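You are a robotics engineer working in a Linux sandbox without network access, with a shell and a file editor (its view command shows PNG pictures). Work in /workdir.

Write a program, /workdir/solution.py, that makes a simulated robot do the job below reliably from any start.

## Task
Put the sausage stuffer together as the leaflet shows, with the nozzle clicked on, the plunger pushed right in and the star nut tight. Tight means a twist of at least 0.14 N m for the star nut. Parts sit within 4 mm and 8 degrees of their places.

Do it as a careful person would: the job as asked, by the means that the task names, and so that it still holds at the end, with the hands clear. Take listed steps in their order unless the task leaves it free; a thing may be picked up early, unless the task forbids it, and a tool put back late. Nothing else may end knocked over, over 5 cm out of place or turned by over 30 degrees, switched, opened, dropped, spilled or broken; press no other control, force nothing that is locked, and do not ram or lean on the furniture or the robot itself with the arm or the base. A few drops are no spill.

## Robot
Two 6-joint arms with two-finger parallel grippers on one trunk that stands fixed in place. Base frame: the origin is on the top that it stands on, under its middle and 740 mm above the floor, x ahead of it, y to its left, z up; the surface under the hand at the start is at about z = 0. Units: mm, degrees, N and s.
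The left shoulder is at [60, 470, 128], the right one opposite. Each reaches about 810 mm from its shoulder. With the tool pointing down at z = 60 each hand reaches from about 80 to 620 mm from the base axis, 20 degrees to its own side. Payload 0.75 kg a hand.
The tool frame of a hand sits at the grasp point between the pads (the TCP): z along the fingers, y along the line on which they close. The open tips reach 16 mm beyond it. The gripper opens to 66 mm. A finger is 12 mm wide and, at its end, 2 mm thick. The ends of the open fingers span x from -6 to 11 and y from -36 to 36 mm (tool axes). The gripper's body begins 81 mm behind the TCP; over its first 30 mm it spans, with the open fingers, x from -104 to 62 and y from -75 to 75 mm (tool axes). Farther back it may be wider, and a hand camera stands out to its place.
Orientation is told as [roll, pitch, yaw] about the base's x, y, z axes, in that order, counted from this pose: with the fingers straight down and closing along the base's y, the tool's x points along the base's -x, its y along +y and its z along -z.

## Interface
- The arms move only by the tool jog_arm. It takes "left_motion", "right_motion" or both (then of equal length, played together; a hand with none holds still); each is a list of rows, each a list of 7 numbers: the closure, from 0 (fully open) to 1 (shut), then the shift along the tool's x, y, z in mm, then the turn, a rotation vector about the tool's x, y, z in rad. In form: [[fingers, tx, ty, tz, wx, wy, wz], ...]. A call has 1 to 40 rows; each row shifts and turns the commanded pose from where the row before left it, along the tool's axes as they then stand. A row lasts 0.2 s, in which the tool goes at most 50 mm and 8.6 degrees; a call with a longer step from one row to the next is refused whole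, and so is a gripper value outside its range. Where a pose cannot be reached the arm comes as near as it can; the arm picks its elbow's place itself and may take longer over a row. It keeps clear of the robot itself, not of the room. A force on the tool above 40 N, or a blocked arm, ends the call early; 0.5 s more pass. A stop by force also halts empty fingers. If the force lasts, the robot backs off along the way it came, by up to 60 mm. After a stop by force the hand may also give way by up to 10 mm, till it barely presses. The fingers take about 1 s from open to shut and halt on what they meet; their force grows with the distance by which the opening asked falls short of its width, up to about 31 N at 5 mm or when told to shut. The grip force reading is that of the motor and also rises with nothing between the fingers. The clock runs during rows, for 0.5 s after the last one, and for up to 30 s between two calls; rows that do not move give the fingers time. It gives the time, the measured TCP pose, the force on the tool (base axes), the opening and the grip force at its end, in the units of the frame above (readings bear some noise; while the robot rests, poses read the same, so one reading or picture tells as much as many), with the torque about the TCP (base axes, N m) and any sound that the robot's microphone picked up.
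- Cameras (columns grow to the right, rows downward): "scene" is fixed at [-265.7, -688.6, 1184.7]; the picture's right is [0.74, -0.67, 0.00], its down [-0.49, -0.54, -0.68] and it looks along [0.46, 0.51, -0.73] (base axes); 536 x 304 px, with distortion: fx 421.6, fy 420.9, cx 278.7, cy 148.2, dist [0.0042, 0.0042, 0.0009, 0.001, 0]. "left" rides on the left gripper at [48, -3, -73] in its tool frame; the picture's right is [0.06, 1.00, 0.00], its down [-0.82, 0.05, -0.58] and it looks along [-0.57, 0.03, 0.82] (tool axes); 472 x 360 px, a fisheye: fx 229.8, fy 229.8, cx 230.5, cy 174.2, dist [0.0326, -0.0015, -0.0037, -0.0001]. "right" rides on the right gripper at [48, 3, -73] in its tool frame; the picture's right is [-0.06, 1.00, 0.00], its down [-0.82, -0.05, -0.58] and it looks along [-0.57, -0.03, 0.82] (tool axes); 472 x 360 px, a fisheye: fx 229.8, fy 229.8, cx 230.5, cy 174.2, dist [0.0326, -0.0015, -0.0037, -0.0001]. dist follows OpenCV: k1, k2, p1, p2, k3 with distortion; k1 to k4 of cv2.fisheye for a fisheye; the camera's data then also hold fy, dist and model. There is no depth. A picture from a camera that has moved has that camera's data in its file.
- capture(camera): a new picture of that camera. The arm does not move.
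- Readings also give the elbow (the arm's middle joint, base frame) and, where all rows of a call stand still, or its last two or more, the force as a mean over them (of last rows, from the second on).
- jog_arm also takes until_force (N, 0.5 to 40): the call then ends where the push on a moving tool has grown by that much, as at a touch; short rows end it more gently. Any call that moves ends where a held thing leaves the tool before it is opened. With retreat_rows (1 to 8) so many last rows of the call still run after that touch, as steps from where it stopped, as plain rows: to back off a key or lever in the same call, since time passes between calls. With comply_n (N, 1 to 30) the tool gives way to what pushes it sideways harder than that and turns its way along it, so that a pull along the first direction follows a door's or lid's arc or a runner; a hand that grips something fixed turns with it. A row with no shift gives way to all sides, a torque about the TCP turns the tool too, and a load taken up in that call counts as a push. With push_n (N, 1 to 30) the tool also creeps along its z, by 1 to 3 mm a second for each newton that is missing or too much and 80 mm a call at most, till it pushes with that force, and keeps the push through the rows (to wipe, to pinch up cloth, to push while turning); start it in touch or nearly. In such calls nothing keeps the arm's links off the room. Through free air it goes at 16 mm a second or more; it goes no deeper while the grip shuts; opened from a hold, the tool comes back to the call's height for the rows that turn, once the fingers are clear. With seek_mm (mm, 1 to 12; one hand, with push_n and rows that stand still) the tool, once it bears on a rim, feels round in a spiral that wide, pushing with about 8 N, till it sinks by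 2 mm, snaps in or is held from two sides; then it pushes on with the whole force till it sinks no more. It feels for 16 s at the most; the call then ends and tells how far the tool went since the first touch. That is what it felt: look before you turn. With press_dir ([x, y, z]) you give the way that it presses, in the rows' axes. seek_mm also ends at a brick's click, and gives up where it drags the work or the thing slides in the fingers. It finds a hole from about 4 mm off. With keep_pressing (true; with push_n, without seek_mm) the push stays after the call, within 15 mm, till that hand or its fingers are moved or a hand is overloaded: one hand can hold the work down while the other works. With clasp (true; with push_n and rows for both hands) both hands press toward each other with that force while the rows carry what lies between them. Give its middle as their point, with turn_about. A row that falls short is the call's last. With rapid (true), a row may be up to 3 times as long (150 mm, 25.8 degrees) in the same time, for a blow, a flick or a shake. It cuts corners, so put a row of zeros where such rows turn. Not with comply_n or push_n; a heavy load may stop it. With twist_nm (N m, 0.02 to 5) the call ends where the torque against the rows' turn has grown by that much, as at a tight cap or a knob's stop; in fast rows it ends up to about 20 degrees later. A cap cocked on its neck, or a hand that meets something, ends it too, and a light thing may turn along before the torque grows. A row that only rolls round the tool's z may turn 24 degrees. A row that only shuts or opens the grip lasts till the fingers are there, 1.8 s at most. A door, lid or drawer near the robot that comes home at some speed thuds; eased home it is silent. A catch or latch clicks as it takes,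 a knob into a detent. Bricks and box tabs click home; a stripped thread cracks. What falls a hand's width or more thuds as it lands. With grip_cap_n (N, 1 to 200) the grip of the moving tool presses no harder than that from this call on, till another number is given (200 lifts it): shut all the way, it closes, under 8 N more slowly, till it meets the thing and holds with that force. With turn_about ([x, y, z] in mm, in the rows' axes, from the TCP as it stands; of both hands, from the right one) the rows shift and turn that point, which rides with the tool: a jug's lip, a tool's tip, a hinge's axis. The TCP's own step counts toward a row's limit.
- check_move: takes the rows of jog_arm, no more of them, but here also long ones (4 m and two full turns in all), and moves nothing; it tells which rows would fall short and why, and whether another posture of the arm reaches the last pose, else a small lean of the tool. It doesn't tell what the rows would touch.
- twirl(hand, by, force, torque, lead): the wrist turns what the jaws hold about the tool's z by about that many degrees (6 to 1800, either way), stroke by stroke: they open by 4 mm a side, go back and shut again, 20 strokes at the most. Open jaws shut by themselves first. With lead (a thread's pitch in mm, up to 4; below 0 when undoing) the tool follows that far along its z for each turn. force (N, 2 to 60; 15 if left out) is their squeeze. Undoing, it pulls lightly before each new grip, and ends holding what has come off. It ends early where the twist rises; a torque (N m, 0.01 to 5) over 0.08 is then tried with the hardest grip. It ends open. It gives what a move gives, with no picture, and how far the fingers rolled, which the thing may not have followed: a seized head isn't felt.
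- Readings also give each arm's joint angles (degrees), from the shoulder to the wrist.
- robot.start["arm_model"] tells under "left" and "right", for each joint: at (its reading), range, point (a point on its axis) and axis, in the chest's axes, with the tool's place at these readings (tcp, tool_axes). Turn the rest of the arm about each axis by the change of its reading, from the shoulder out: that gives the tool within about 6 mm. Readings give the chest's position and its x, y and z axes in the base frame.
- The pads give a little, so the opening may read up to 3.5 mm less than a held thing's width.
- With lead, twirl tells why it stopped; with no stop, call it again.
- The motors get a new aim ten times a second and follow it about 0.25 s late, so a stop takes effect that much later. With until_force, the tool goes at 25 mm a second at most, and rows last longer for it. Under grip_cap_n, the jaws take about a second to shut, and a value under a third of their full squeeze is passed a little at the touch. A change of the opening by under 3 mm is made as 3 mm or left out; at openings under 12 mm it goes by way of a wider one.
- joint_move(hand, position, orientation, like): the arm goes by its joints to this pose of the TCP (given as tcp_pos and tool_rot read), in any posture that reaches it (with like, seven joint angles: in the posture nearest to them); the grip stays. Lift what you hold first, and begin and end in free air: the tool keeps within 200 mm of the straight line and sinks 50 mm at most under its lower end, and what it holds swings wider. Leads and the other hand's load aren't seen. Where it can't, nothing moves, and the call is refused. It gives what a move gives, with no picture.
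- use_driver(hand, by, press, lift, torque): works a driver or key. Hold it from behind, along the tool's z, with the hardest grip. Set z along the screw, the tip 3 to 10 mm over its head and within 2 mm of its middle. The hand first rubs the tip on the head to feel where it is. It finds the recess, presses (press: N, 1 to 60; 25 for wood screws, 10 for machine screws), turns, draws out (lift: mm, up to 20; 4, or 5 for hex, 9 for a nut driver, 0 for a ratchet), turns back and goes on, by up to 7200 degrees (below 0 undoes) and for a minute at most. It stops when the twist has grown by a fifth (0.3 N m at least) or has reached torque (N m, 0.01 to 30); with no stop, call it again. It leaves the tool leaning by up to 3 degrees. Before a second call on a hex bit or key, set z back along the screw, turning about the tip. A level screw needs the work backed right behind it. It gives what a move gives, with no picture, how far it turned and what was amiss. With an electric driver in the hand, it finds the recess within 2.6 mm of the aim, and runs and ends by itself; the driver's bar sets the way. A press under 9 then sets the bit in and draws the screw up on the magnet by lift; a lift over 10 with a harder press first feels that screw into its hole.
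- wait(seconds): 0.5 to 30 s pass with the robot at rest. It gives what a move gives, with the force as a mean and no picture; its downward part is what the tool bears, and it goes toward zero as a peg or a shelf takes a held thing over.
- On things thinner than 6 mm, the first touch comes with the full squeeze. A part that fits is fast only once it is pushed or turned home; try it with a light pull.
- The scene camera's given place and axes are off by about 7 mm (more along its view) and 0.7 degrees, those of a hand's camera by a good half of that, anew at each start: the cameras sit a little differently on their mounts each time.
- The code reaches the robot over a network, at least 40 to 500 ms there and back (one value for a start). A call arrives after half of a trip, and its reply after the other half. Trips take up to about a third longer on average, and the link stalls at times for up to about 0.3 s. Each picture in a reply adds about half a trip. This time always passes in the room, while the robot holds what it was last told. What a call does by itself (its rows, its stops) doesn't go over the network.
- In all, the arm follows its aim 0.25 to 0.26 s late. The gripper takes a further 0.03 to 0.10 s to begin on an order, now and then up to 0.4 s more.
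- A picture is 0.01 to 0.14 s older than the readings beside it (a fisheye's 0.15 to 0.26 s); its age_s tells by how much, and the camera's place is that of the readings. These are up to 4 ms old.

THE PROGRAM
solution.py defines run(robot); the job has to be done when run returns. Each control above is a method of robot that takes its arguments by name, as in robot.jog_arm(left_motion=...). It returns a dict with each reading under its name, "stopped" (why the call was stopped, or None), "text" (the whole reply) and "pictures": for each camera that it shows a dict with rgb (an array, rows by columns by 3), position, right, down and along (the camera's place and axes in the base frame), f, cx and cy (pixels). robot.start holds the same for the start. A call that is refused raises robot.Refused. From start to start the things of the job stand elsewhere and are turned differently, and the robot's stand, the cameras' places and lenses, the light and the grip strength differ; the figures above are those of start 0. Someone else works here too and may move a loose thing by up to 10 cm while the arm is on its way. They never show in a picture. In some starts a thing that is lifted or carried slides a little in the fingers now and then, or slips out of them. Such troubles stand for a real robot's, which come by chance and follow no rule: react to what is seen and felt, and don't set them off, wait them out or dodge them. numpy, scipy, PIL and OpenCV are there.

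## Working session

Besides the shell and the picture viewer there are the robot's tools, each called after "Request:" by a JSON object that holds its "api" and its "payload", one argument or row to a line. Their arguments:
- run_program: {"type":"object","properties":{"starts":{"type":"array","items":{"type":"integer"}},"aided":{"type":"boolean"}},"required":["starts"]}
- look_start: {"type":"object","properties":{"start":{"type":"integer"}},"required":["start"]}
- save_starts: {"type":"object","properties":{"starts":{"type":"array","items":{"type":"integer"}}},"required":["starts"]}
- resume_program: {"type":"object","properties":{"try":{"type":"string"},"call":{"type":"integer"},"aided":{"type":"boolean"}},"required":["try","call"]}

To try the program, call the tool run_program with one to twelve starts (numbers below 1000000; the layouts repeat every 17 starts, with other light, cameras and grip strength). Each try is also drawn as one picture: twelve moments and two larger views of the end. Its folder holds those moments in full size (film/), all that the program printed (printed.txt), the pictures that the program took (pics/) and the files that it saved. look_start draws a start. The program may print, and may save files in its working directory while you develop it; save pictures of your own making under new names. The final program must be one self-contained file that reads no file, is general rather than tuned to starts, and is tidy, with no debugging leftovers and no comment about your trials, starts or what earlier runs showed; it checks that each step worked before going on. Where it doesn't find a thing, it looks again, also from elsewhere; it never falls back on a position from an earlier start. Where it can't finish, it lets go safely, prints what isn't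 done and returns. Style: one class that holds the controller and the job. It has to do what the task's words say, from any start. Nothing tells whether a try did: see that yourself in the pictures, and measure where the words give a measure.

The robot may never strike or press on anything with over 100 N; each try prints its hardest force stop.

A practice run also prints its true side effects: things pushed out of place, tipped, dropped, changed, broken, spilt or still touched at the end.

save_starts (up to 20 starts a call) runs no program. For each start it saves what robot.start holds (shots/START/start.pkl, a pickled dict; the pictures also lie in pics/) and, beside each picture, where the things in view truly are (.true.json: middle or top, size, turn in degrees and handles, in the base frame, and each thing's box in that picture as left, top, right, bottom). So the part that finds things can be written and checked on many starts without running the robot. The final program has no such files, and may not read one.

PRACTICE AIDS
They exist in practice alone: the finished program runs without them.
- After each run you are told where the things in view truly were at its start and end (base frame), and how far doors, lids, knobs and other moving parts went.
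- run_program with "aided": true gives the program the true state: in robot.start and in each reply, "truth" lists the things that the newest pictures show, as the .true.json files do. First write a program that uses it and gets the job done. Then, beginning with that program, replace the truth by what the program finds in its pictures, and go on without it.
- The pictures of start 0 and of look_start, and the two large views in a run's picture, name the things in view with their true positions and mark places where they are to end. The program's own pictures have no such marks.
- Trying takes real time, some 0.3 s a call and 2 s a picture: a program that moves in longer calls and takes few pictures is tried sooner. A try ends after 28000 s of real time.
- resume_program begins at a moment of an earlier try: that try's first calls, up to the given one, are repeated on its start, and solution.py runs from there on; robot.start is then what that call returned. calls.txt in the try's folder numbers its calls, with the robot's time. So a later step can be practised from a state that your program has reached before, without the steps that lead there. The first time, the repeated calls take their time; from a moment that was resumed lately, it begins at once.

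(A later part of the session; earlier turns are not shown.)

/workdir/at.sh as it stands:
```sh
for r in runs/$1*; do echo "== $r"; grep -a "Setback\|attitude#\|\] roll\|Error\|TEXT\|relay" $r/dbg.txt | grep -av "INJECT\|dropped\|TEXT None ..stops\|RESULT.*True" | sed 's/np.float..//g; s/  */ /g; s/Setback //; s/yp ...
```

```bash
cd /workdir; sed -i 's/| cut -c1-100/| sed "s\/\\[[-0-9. ]*\\] *[-0-9.]* [-0-9.]* [-0-9.]* \/\/" | cut -c1-90/' at.sh; sh at.sh 043 50
```

```text
== runs/043_start43
TRUTH plunger [([145.0, -79.0, 19.0], -92.0, 63)]
 attitude#27 s0.25 w0 plunger 107.38
 attitude#32 s0.73 w0 plunger 64.25
228s [124] roll left 180 -45..-10
239s [130] relay 0.73 9 [ 275. -335. 23.5 -0. 0. -105. 
 attitude#42 s0.68 w0 plunger 90.97
315s [176] roll right 180 -45..45
315s [176] rolling 45 -45..45 [ 308.4 -248. 35.4]
 [184] TEXT None ["right hand out of reach, approached as far as the arm can: row 5 (row 5
 [185] TEXT None ["right hand out of reach, approached as far as the arm can: row 1 (row 1
 [186] TEXT None ["right hand out of reach, approached as far as the arm can: row 1 (row 1
 [187] TEXT None ["right hand out of reach, approached as far as the arm can: row 1 (row 1
 [188] TEXT None ["right hand out of reach, approached as far as the arm can: row 1 (row 1
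 [189] TEXT None ["right hand out of reach, approached as far as the arm can: row 1 (row 1
 [190] TEXT None ["right hand out of reach, approached as far as the arm can: row 1 (row 1
 [191] TEXT None ["right hand out of reach, approached as far as the arm can: row 1 (row 1
 [192] TEXT None ["right hand out of reach, approached as far as the arm can: row 1 (row 1
 [193] TEXT None ["right hand out of reach, approached as far as the arm can: row 1 (row 1
 [194] TEXT None ["right hand out of reach, approached as far as the arm can: row 1 (row 1
 attitude#48 s0.72 w0 plunger 7.6
TRUTH plunger [([249.0, -342.0, 18.0], -109.0, 10)]
TRUTH nut [([512.0, 245.0, 11.0], -174.0, 180)]
 attitude#57 s0.65 w162 nut 178.64
455s [280] roll left -90 -20..0
469s [284] rolling 0 -20..40 [364.8 364.3 26.1]
 attitude#65 s0.68 w165 nut 179.77
544s [333] roll left 90 -40..20
556s [336] rolling 20 -40..20 [369.2 374.5 24.4]
 attitude#73 s0.69 w161 nut 87.02
615s [374] roll left 90 -40..25
626s [377] rolling 25 -40..25 [373.6 377.4 23.1]
 attitude#81 s0.83 w134 nut 1.46
TRUTH nut [([358.0, 369.0, 11.0], -71.0, 0)]
TRUTH plunger [([248.0, -347.0, 18.0], -109.0, 5)]
 attitude#90 s0.73 w0 plunger 4.96
TRUTH plunger [([248.0, -347.0, 18.0], -109.0, 5)]
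TRUTH nut [([359.0, 369.0, 11.0], -70.0, 0)]
 attitude#98 s0.84 w139 nut 0.47
TRUTH nut [([359.0, 369.0, 11.0], -70.0, 0)]
 [532] TEXT stopped in row 7 (right hand): the held thing left the tool; the commanded pos
while plunger: stopped in row 7 (right hand): the held thing left the tool; the commanded 
 attitude#106 s0.72 w0 plunger 6.9
TRUTH plunger [([236.0, -357.0, 19.0], -109.0, 27)]
 attitude#113 s0.71 w0 plunger 30.34
TRUTH plunger [([236.0, -357.0, 19.0], -109.0, 27)]
TRUTH nut [([359.0, 368.0, 11.0], -70.0, 0)]
 attitude#121 s0.85 w136 nut 0.47
TRUTH nut [([359.0, 368.0, 11.0], -70.0, 0)]
== runs/043_start44
TRUTH plunger [([186.0, -124.0, 33.0], -52.0, 0)]
 attitude#26 s0.73 w0 plunger 1.15
TRUTH plunger [([186.0, -124.0, 33.0], -52.0, 0)]
TRUTH nut [([437.0, 387.0, 11.0], -140.0, 0)]
 attitude#34 s0.81 w151 nut 1.09
TRUTH nut [([437.0, 387.0, 11.0], -140.0, 0)]
TRUTH plunger [([187.0, -126.0, 33.0], -52.0, 0)]
 attitude#43 s0.79 w0 plunger 0.11
TRUTH plunger [([187.0, -126.0, 33.0], -52.0, 0)]
TRUTH nut [([447.0, 389.0, 14.0], -170.0, 42)]
 attitude#51 s0.75 w132 nut 42.68
436s [247] roll left -90 -45..40
436s [247] rolling 40 -45..40 [440.3 394.3 28.9]
 attitude#58 s0.74 w137 nut 0.66
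TRUTH nut [([446.0, 394.0, 11.0], -175.0, 0)]
TRUTH plunger [([190.0, -124.0, 36.0], -50.0, 2)]
 attitude#67 s0.72 w0 plunger 3.53
TRUTH plunger [([190.0, -124.0, 36.0], -50.0, 2)]
TRUTH nut [([449.0, 393.0, 11.0], -165.0, 0)]
 attitude#75 s0.83 w157 nut 0.66
TRUTH nut [([449.0, 393.0, 11.0], -165.0, 0)]
== runs/043_start46
TRUTH plunger [([228.0, 51.0, 33.0], -72.0, 0)]
 attitude#26 s0.82 w0 plunger 1.87
TRUTH plunger [([228.0, 51.0, 33.0], -72.0, 0)]
TRUTH nut [([471.0, 357.0, 11.0], 24.0, 0)]
 attitude#34 s0.79 w137 nut 0.16
TRUTH nut [([471.0, 357.0, 11.0], 24.0, 0)]
TRUTH plunger [([220.0, 52.0, 35.0], -75.0, 90)]
 attitude#43 s0.80 w0 plunger 93.04
375s [216] roll left 0 -15..15
387s [222] relay 1.76 9 [275. 440. 23.5 0. -0. 120. 
while plunger: the plunger has moved
 attitude#51 s0.75 w0 plunger 87.42
436s [248] roll left 0 -15..10
448s [254] relay 1.71 9 [275. 440. 23.5 0. -0. 120. 
 attitude#61 s0.67 w0 plunger 99.12
542s [308] roll left 180 -15..25
552s [314] relay 3.97 9 [155. 305. 23.5 -0. 0. 75. 
 attitude#71 s0.76 w0 plunger 89.67
636s [357] roll left 0 -5..20
646s [363] relay 3.51 9 [275. 440. 23.5 -0. -0. 120. 
 [382] TEXT stopped in row 6 (left hand): the held thing left the tool; the commanded pose
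while plunger: stopped in row 6 (left hand): the held thing left the tool; the commanded p
 attitude#81 s0.79 w0 plunger 63.71
723s [401] roll left 0 []
736s [407] relay 7.6 9 [275. 455. 23.5 0. 0. 90. 
 [433] TEXT stopped in row 11 (left hand): the held thing left the tool; the commanded pos
while plunger: stopped in row 11 (left hand): the held thing left the tool; the commanded 
 attitude#91 s0.65 w0 plunger 89.49
814s [451] roll left 0 -45..-20
827s [457] relay 7.72 9 [290. 440. 23.5 0. -0. -90. 
 attitude#101 s0.60 w0 plunger 94.25
914s [504] roll left 0 0..45
924s [510] relay 3.0 9 [320. 350. 23.5 0. -0. -90. 
 [524] TEXT stopped in row 7 (left hand): the held thing left the tool; the commanded pose
while plunger: stopped in row 7 (left hand): the held thing left the tool; the commanded p
 attitude#109 s0.73 w0 plunger 93.97
985s [540] roll left 0 5..40
996s [546] relay 6.7 0 [320. 410. 23.5 -0. -0. 135. 
 attitude#119 s0.74 w0 plunger 95.88
1065s [586] roll left 0 [0]
1074s [592] relay 3.99 9 [305. 440. 23.5 -0. -0. 90. 
 attitude#129 s0.76 w0 plunger 95.53
1152s [634] roll left 180 -35..10
1163s [640] relay 5.21 9 [155. 305. 23.5 0. 0. 75. 
 attitude#139 s0.76 w0 plunger 90.17
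1243s [680] roll left 0 -20..0
1253s [686] relay 3.58 9 [260. 440. 23.5 -0. -0. 120. 
 attitude#149 s0.78 w0 plunger 81.4
1335s [732] roll left 0 -35..10
1345s [738] relay 3.67 9 [ 260. 470. 23.5 0. -0. -120. 
== runs/043_start47
TRUTH plunger [([207.0, -161.0, 35.0], -122.0, 19)]
 attitude#26 s0.67 w0 plunger 19.63
TRUTH plunger [([207.0, -161.0, 35.0], -122.0, 19)]
TRUTH nut [([335.0, 174.0, 11.0], -69.0, 180)]
 attitude#35 s0.31 w69 nut 91.4
 attitude#44 s0.68 w174 nut 179.0
408s [192] roll left 90 -40..10
420s [195] rolling 10 -40..45 [459.1 330.7 24. ]
 attitude#52 s0.71 w175 nut 179.42
505s [241] roll left 90 -40..45
505s [241] rolling 45 -40..45 [440.7 318.5 23.2]
 attitude#59 s0.63 w144 nut 89.69
594s [289] roll left 90 -40..45
594s [289] rolling 45 -40..45 [436.2 314.9 23.9]
 attitude#66 s0.75 w130 nut 0.32
TRUTH nut [([429.0, 299.0, 11.0], 55.0, 0)]
TRUTH plunger [([246.0, -190.0, 19.0], -110.0, 27)]
 attitude#76 s0.74 w0 plunger 25.54
TRUTH plunger [([246.0, -190.0, 19.0], -110.0, 27)]
TRUTH nut [([427.0, 252.0, 11.0], -78.0, 180)]
 attitude#85 s0.66 w165 nut 179.44
859s [427] roll left -90 -45..5
871s [430] rolling 5 -35..25 [302.2 241.9 28.6]
 attitude#93 s0.67 w160 nut 179.29
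973s [486] roll left 90 -20..40
985s [489] rolling 40 -40..45 [444.9 300.3 23.7]
 attitude#101 s0.63 w143 nut 89.65
1066s [530] roll left 90 -40..45
1066s [530] rolling 45 -40..45 [445.9 301.1 23.3]
 attitude#108 s0.79 w140 nut 0.45
TRUTH nut [([440.0, 284.0, 11.0], 174.0, 0)]
while plunger: the plunger has moved
 attitude#114 s0.58 w0 plunger 26.79
TRUTH plunger [([251.0, -190.0, 18.0], -103.0, 5)]
 attitude#121 s0.68 w0 plunger 6.81
TRUTH plunger [([251.0, -190.0, 18.0], -103.0, 5)]
TRUTH nut [([441.0, 285.0, 11.0], 174.0, 0)]
 attitude#129 s0.75 w131 nut 0.44
TRUTH nut [([441.0, 285.0, 11.0], 174.0, 0)]
```

```bash
cd /workdir && ls && wc -l src/* && cat src/g_hand.py
```

```text
__pycache__
at.sh
lg.sh
mk.sh
pics
runs
shots
solution.py
src
st.sh
start0
tmp
   79 src/a_geo.py
  125 src/b_shape.py
  154 src/c_find.py
  109 src/c_things.py
  162 src/c_vision.py
   79 src/d_arm.py
  165 src/e_motion.py
  136 src/f_look.py
  369 src/g_hand.py
  341 src/h_job.py
 1719 total

    def survey(self):
        """Looks over the table for all parts, so that the hands keep clear of them."""
        views = []
        for hand, spot in LOOKOUTS:
            self.park(OTHER[hand])
            views.append(self.look(hand, (*spot, 0), 330, slant=20))
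        for name, part in PARTS.items():
            found = search(name, part.heights, views, self.hiders())
            if found:
                self.places[name] = found.pose
                self.note(name, found.pose[:3, 3], heading(found.pose[:, 0]), found.support)

    def locate(self, name):
        """Searches for a loose part, first where it was last, till it shows in the middle of a picture."""
        hint, heights = self.places.pop(name, None), PARTS[name].heights
        lookouts = [(hand, spot + self.chance.uniform(-70, 70, 2)) for hand, spot in 2 * LOOKOUTS]
        if hint is not None:
            lookouts.sort(key=lambda lookout: np.linalg.norm(lookout[1] - hint[:2, 3]))
            heights += (hint[2, 3],) * int(hint[2, 3] > heights[-1] + 10)
        for count in range(2 * len(lookouts)):
            if hint is None and not lookouts:
                break
            hand, spot = lookouts.pop(0) if hint is None else ("left" if hint[1, 3] > 0 else "right", hint[:2, 3])
            way = np.r_[spot, 0] - SHOULDER[hand]
            if hint is not None and PARTS[name].sides == 1:    # a long part fits between the fingers lengthwise
                way = hint[:3, 0] * np.sign(hint[:3, 0] @ way)
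            self.park(OTHER[hand])
            view = self.look(hand, (*spot, 0), 300, heading(way) + min(count, 3) * self.chance.uniform(-10, 10), 15)
            found = search(name, heights, [view], self.hiders())
            hint = found.pose if found else None
            if found: self.note("located", view, found, name)  # self.note(
            if found and np.linalg.norm(hint[:2, 3] - spot) < 40:
                self.places[name], self.wood = hint, top_view([view], "wood", 4, [])
                return
        raise Setback(f"the {name} was not found")

    def orient(self, *hands):
        """Measures these hands against the base, and what they hold against them. Gives the views."""
        views = []
        for hand in hands:
            view = self.snap(hand)
            model = view.pose
            view.slack = view.slack + spread(1.5, 0.4)
            if self.sight_base(view, learn=False):
                self.arms[hand].bias = view.pose @ inv(model)
                self.note("bias", dd(inv(self.tool(hand)) @ self.arms[hand].bias @ self.tool(hand)))
            views.append(view)
        if self.arms[hands[0]].load:
            self.gauge(hands[0], views)
        return views

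    def measure(self, name, views, doubt):
        """Measures a part that stands near its known place, and tells whether it was there."""
        found = match(SHAPES[name], self.places[name], views, self.hiders(name) + self.loads(), doubt)
        self.note("part", views, found, name, dd(inv(self.seat(name)) @ found.pose))
        if found.support > 0.5 and found.weight > 15:
            self.places[name] = found.pose
        return found.support > 0.5 and found.weight > 15

    # ------------------------------------------------------------ taking and holding

    def fingers(self, hand, width):
        """Opens or shuts the grip to this width."""
        arm = self.arms[hand]
        arm.closure = 1 - width / OPENING
        self.reading = self.robot.jog_arm(**{hand + "_motion": [[arm.closure, 0, 0, 0, 0, 0, 0]] * 3})

    def holds(self, name, hand, goals=()):
        """The tool's poses on a part with which a hand can bring it to these poses, the best first."""
        part, options = PARTS[name], []
        facings = [part.facing] if goals or part.sides > 1 else [0, 180]
        for spot, facing, lean in itertools.product(part.spots, facings, range(-10, 41, 5)):
            hold = holding(spot, facing, lean, part.depth)
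            cost = abs(spot - part.spots[0]) / 30 + ((lean - part.lean) / 15) ** 2
            options.append(Record(hold=hold, cost=cost + max((self.strain(hand, goal @ hold) for goal in goals), default=0)))
        return sorted((option for option in options if option.cost < np.inf), key=lambda option: option.cost)

    def grips(self, name, hand, place, holds, rolls=(0,)):
        """The ways in which a hand reaches a part at this place with these holds, the best first.

        `take` is the tool's pose on the lying part; it differs from `hold` by a turn that the part's symmetry allows.
        """
        part, plans = PARTS[name], []
        for option, roll, side in itertools.product(holds, rolls, range(part.sides)):
            take = turn(Z, 360 * side / part.sides) @ turn(X, roll) @ option.hold
            cost = option.cost + (roll / (15 if part.round else 4)) ** 2 + max(self.strain(hand, shift(z=z) @ place @ take) for z in (0, 60))
            if cost < np.inf:
                plans.append(Record(cost=cost, hold=option.hold, take=take, tool=place @ take))
        return sorted(plans, key=lambda plan: plan.cost)

    def first_clear(self, name, hand, plans, least, later=()):
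        """The first of these grips that leaves the hand so many mm of room, and more toward the `later` things; or None."""
        gape = PARTS[name].gape
        return next((plan for plan in plans if apart(hand_shapes(plan.tool, gape), later) > least + 12
                     and self.clearance(hand, plan.tool, gape, name, -least - 4) > least), None)

    def plan_grip(self, name, hand, holds, later=()):
        """The best way to take a part from where it lies with one of these holds, or None."""
        part, place = PARTS[name], self.places[name]
        plans = self.grips(name, hand, place, holds, range(-30, 31, 5) if part.round else range(-20, 21, 5))
        feet = [TIP + (x, side * y, 0) for x in (-8, 0, 8) for y in np.linspace(part.width / 2 + 4, part.gape / 2 + 6, 3) for side in (1, -1)]
        for plan in plans if place[2, 3] - part.depth < 16 else ():
            plan.cost += 20 * plan_at(self.wood, apply(plan.tool, feet)).mean()
        plans = sorted(plans, key=lambda plan: plan.cost)[:80]
        return self.first_clear(name, hand, plans[:30], 6, later) or self.first_clear(name, hand, plans, -4, later)

    def spot(self, name, hand, doubt):
        """Measures a lying part again from where the hand stands, and makes sure that it shows no better elsewhere."""
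        view, hiders = self.snap(hand), self.hiders(name)
        found = recognise(name, self.places[name], view, hiders, doubt)
        self.note("spot", view, found, name)
        rival = PARTS[name].sides == 1 and found.support < 0.8 and search(name, [found.pose[2, 3]], [view], hiders)
        outdone = rival and rival.support > found.support + 0.08 and np.linalg.norm((rival.pose - found.pose)[:3, 3]) > 10
        sunken = apply(found.pose, SHAPES[name].skin)[:, 2].min() < -8
        fallen = name in TOPPLERS and tilt_of(found.pose) > FALLEN    # it is seen from the side, in the hand's shadow
        if outdone or sunken or found.weight < 12 or found.support + 0.4 * found.likeness < (0.65 if fallen else 0.82):
            raise Setback(f"the {name} has moved")
        self.places[name] = found.pose

    def hover(self, name, hand, tool):
        """Brings the open hand over the pose in which it is to take a part, and measures the part from there."""
        self.park(OTHER[hand])
        self.fingers(hand, OPENING)
        self.travel(hand, raised(hand, tool, self.places[name][2, 3] + 85))
        self.spot(name, hand, spread((6, 5, 5), (0.1 if PARTS[name].round else 3, 2, 3)))

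    def grasp(self, name, hand, take, gape, width):
        """Lowers the hovering hand to a pose in the part's axes, watching the part, and shuts it on that width."""
        self.fingers(hand, gape)
        for height in (38, 4):
            tool = self.places[name] @ take
            goal = shift(*height * unit(Z - tool[2, 1] * tool[:3, 1])) @ tool    # the way down lies midway between the fingers
            self.glide(hand, goal, speed=15)
            self.settle(hand, goal, TIP, (1.0, 1.5))
            self.spot(name, hand, spread(2, (0.1 if PARTS[name].round else 1.5, 1, 1.5)))
        self.arms[hand].touching = True
        self.settle(hand, self.places[name] @ take, TIP, (1.2, 0.8), tries=6)
        self.fingers(hand, 0)
        self.note("shut", self.reading[hand + "_grip_width"], self.reading[hand + "_finger_force"], dd(inv(self.places[name] @ take) @ self.tool(hand)))
        if abs(self.reading[hand + "_grip_width"] - width) > 5:
            raise Setback(f"the {name} is not between the fingers")

    def take_up(self, name, hand, pose, height):
        """Lifts the part that the hand has shut on, and that lies in this pose."""
        arm, here = self.arms[hand], self.tool(hand)
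        if arm.source is None or pose[2, 3] < BORE_Z - 10:    # what comes off the base is not to be laid back there
            arm.source = here
        del self.places[name]
        arm.load, arm.grip, arm.touching = name, inv(here) @ pose, False
        arm.grip[1, 3] = 0
        self.glide(hand, shift(z=height) @ here, speed=15)

    def pick(self, name, hand, plan, holds):
        """Takes a part and lifts it. The plan is made anew, with one of these holds, once the hand has seen it closely."""
        self.note("plan", plan.cost, dd(plan.hold), dd(plan.take))
        self.hover(name, hand, plan.tool)
        plan = self.plan_grip(name, hand, holds) or plan
        self.note("replan", plan.cost, dd(plan.hold), dd(plan.take))
        self.grasp(name, hand, plan.take, PARTS[name].gape, PARTS[name].width)
        self.take_up(name, hand, self.places[name] @ plan.take @ inv(plan.hold), 60)
        self.gauge(hand, [self.snap(hand)])

    def gripping(self, hand):
        return abs(self.reading[hand + "_grip_width"] - PARTS[self.arms[hand].load].width) < 5

    def gauge(self, hand, views):
        """Measures how the held part sits in the fingers."""
        arm = self.arms[hand]
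        part, pose = PARTS[arm.load], self.tool(hand) @ arm.grip
        if not self.gripping(hand):
            raise Setback(f"the {arm.load} has slipped out")
        if len(views) == 1:
            views[0].slack = np.zeros((6, 6))
        slip = spread((2.5, 1, 2.5), (0.1 if part.round else 1, 3, 1 if part.sides == 1 else 6))
        found = match(SHAPES[arm.load], pose, views, self.hiders(), slip)
        self.note("gauge", views, found, arm.load, self.reading[hand + "_grip_width"], dd(inv(pose) @ found.pose))
        if found.support < 0.7:
            farther = match(SHAPES[arm.load], pose, views, self.hiders(), 9 * slip)
            self.note("gauge9", views, farther, arm.load, self.reading[hand + "_grip_width"], dd(inv(pose) @ farther.pose))
            found = farther if farther.support > found.support + 0.06 else found
        if found.support < part.shows:
            raise Setback(f"the {arm.load} does not show in the fingers")
        arm.grip = inv(self.tool(hand)) @ found.pose

    def held(self, hand, seat):
        """The held part's pose in the axes of a seat."""
        return inv(seat) @ self.tool(hand) @ self.arms[hand].grip

    def bring(self, hand, goal, point=(0, 0, 0), within=(0.7, 1.5)):
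        """Brings a point of the held part to where it is in this pose."""
        grip = self.arms[hand].grip
        if np.linalg.norm(apply(self.held(hand, goal), point) - point) > 5:
            self.glide(hand, goal @ inv(grip), speed=10)
        self.settle(hand, goal @ inv(grip), apply(grip, point), within)
        self.note("bring", dd(self.held(hand, goal)), apply(self.held(hand, goal), point) - point, self.reading[hand + "_force"])

    def release(self, hand, width=None):
        """Lets go of the held part and draws the hand up from it."""
        arm, here = self.arms[hand], self.tool(hand)
        name, arm.load = arm.load, None
        self.places[name] = here @ arm.grip
        self.press(hand, here, TIP, np.zeros(3))
        self.fingers(hand, width or PARTS[name].gape)
        if abs(here[2, 1]) > 0.3:    # one finger lies under the part
            self.glide(hand, here @ shift(z=-25), speed=8)
        self.withdraw(hand)

    def withdraw(self, hand):
        """Draws a hand straight up into free air, where it opens if it is empty."""
        arm, here = self.arms[hand], self.tool(hand)
        arm.touching, arm.way_out = False, None
        self.glide(hand, raised(hand, here, min(here[2, 3] + 70, 170)), speed=12)
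        if not arm.load:
            self.fingers(hand, OPENING)

    def bare_poses(self, name, hands):
        """Poses for a part on the bare table, with their margins: between the arms for two hands, else on the hand's own side."""
        part, views, poses = PARTS[name], [], []
        middle = np.array([290, 320 * np.mean([SIDE[hand] for hand in hands]), 0])
        for hand, ahead in zip(hands, (-40, 40)):
            self.park(OTHER[hand])
            views.append(self.look(hand, middle + ahead * X, 380, slant=20))
        self.wood = np.maximum(self.wood, top_view(views, "wood", 4, []))
        bare = cv2.morphologyEx(np.uint8(top_view(views, "table", 0, self.hiders(name)) > 0.4), cv2.MORPH_CLOSE, np.ones((3, 3)))
        room = cv2.distanceTransform(bare, cv2.DIST_L2, 3) * CELL
        for x, y in middle[:2] + list(itertools.product(range(-165, 166, 15), range(-150, 151, 15))):
            for yaw in range(0, 360 // part.sides, 15) if plan_at(room, (x, y))[0] > 30 else ():
                pose = shift(x, y, -SHAPES[name].skin[:, 2].min()) @ turn(Z, yaw)
                poses.append((pose, min(plan_at(room, apply(pose, SHAPES[name].skin[::3])).min(), plan_at(room, (x, y))[0] - 25)))
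        return [(pose, margin) for pose, margin in poses if margin > 5]

    def free_spot(self, name, giver, gives, taker, takes, later=()):
        """The giver's grip on a part at a free spot, where the taker can have it with one of its holds."""
        poses, options = self.bare_poses(name, (giver, taker)), []
        for k in self.chance.permutation(len(poses))[:2400 // PARTS[name].sides]:
            pose, margin = poses[k]
            given = self.grips(name, giver, pose, gives)
            taken = given and self.grips(name, taker, pose, takes)
            if taken:
                options.append((40 / margin + given[0].cost + taken[0].cost, given[:15], taken[:15]))
        for least in (9, 0):
            for _, given, taken in sorted(options, key=lambda option: option[0])[:120]:
                plan = self.first_clear(name, giver, given, least)
                if plan and self.first_clear(name, taker, taken, least, later):
                    self.note("relay", _, least, dd(plan.tool @ inv(plan.hold)), dd(plan.hold))
                    return plan
        raise Setback(f"there is no room to lay the {name} down")

    def tilts(self, name, hand, level, facing):
        """The tool's poses, by their tilt about the x of a level frame, in which a hand can hold a fallen part there."""
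        poses = {}
        for tilt in range(-45, 46, 5):
            pose = level @ turn(X, tilt) @ holding(0, facing, 0, 3)
            wrist = apply(pose, WRIST.skin[::5])
            if (max(self.strain(hand, shift(z=z) @ pose) for z in (0, 60)) < 6
                    and (wrist[:, 2] > np.where(plan_at(self.wood, wrist) > 0.5, REST_HEIGHT, 8)).all()
                    and self.clearance(hand, pose, TOPPLERS[name].gape, name, -8) > 6):
                poses[tilt] = pose
        return poses

    def roll_back(self, name):
        """Takes a fallen part and rolls it toward the right way up. Where there is too little room, it goes to a free spot."""
        part, place = TOPPLERS[name], self.places[name]
        fall = tilt_of(place)
        level = shift(*apply(place, part.point)) @ turn(Z, heading(np.cross(Z, place[:3, 2]) if fall < 160 else place[:3, 0]))
        starts, hand, facing = max(((self.tilts(name, hand, level, facing), hand, facing) for hand in SIDE for facing in part.facings),
                                   key=lambda option: len(option[0]))
        ends, cramped = starts, not starts or max(starts) - min(starts) < min(fall - 15, 70)
        self.note("roll", hand, facing, list(starts))
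        if cramped and name == "plunger":    # it cannot be carried by its head, but its rod is square
            self.places[name] = min((place @ turn(X, roll) for roll in (0, 90, -90)), key=tilt_of)
            hand = "right" if self.plan_grip(name, "right", self.holds(name, "right")) else "left"
            heads = [Record(hold=holding(part.point[0], facing, 0, 3), cost=0.0) for facing in part.facings]
            return self.pass_on(name, hand, hand, heads)
        if not starts:
            raise Setback(f"the {name} has fallen out of reach")
        if cramped:    # a hand tilts best sideways, at half its reach
            spots = [pose[:3, 3] for pose, _ in sorted(self.bare_poses(name, (hand,)), key=lambda spot: -spot[1])[::4]]
            levels = [shift(*spot[:2], level[2, 3]) @ turn(Z, heading(spot - SHOULDER[hand]) + yaw) for spot in spots for yaw in (0, 180)
                      if 310 < np.linalg.norm((spot - SHOULDER[hand])[:2]) < 460]
            ends = max([starts, *(self.tilts(name, hand, level, facing) for level in levels[:30])], key=len)
        start, end = starts[max(starts)], ends[min(ends, key=lambda tilt: abs(fall + tilt - max(starts)))]
        end = shift(z=max(0, -apply(end @ inv(start) @ place, SHAPES[name].skin)[:, 2].min())) @ end
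        self.note("rolling", max(starts), list(ends), end[:3, 3])
        self.hover(name, hand, start)
        self.grasp(name, hand, inv(place) @ start, part.gape, part.width)
        self.take_up(name, hand, self.places[name], 14)
        if ends is not starts:
            self.travel(hand, shift(z=50) @ end)
        self.glide(hand, shift(z=14) @ end, speed=15, point=TIP)
        self.sink(hand, TIP, apply(end, TIP)[2] - 1, 2)
        self.release(hand, part.gape)

    def find(self, name):
        """Finds a loose part. After a setback it may have fallen the wrong way up; then it is set right."""
        for _ in range(6):
            self.locate(name)
            place = self.places[name]
            if not self.wary or name not in TOPPLERS or place[2, 3] > POST_TOP:
                return
            hand = "left" if place[1, 3] > 0 else "right"
            yaw = heading(place[:3, 3] - SHOULDER[hand])
            if name == "plunger":
                along = heading(place[:3, 0] * np.sign(np.cos(np.radians(heading(place[:3, 0]) - yaw))))
                views = [self.look(hand, apply(place, PIN), 170, along + swing, 25) for swing in (-20, 20)]
            else:
                views = [self.look(hand, place[:3, 3], 150, yaw + swing, slant) for swing, slant in ((-45, 45), (0, 10), (45, 45))]
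            found = (plunger_attitude if name == "plunger" else nut_attitude)(place, views, self.hiders(name))
            self.note("attitude", views, found, name, tilt_of(found.pose))
            if found.support < 0.42:
                del self.places[name]
                continue
            self.places[name] = found.pose
            if tilt_of(found.pose) < FALLEN:
                return
            self.roll_back(name)
        raise Setback(f"the {name} does not lie the right way up")

    def fetch(self, name, hand, goals):
        """Gets a part into a hand, so that it can bring it to these poses; if need be, the other hand passes it on."""
        arm, other, holds = self.arms[hand], OTHER[hand], self.holds(name, hand, goals)
        if not holds:
            raise Setback(f"the place of the {name} is out of reach")
        if arm.load:
            self.park(other)
            self.gauge(hand, [self.snap(hand)])
            if max(self.strain(hand, goal @ inv(arm.grip)) for goal in goals) < np.inf:
                return
        self.empty_hands()
        for _ in range(3):
            self.find(name)
            plan = self.plan_grip(name, hand, holds)
            if plan and (plan.cost < holds[0].cost + 10 or not self.plan_grip(name, other, self.holds(name, other))):
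                return self.pick(name, hand, plan, holds)
            self.pass_on(name, other, hand, holds)
        raise Setback(f"the {name} cannot be passed on")

    def pass_on(self, name, hand, taker, holds, later=()):
        """Lays a part on a free spot of the table, where the taker can have it with one of these holds."""
        arm = self.arms[hand]
        plans = filter(None, (self.plan_grip(name, hand, [option]) for option in self.holds(name, hand)))
        plans = sorted(plans, key=lambda plan: plan.cost)[:10]
        if not plans:
            raise Setback(f"the {name} lies out of reach")
        spot = self.free_spot(name, hand, plans, taker, holds[:8], later)
        plan, pose = next(plan for plan in plans if plan.hold is spot.hold), spot.tool @ inv(spot.hold)
        self.pick(name, hand, plan, [plan])
        self.travel(hand, shift(z=65) @ pose @ inv(arm.grip))
        self.orient(hand)
        self.lay_down(hand, pose @ inv(arm.grip))

    def lay_down(self, hand, tool):
        """Lowers the held part on the table, where it lies when the tool is at this pose, and lets it go."""
        arm = self.arms[hand]
        pose = tool @ arm.grip
        self.bring(hand, shift(z=45) @ pose, within=(3, 4))
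        self.bring(hand, shift(z=7) @ pose, within=(3, 3))
        self.sink(hand, arm.grip[:3, 3], pose[2, 3] - 2, 2)
        self.note("laid", dd(self.held(hand, pose)))
        self.release(hand)

    def empty_hands(self):
        """Lays what the hands hold back where it was taken from."""
        for hand, arm in self.arms.items():
            if arm.load:
                self.park(OTHER[hand])
                self.travel(hand, raised(hand, arm.source, arm.source[2, 3] + 65))
                self.lay_down(hand, arm.source)
```

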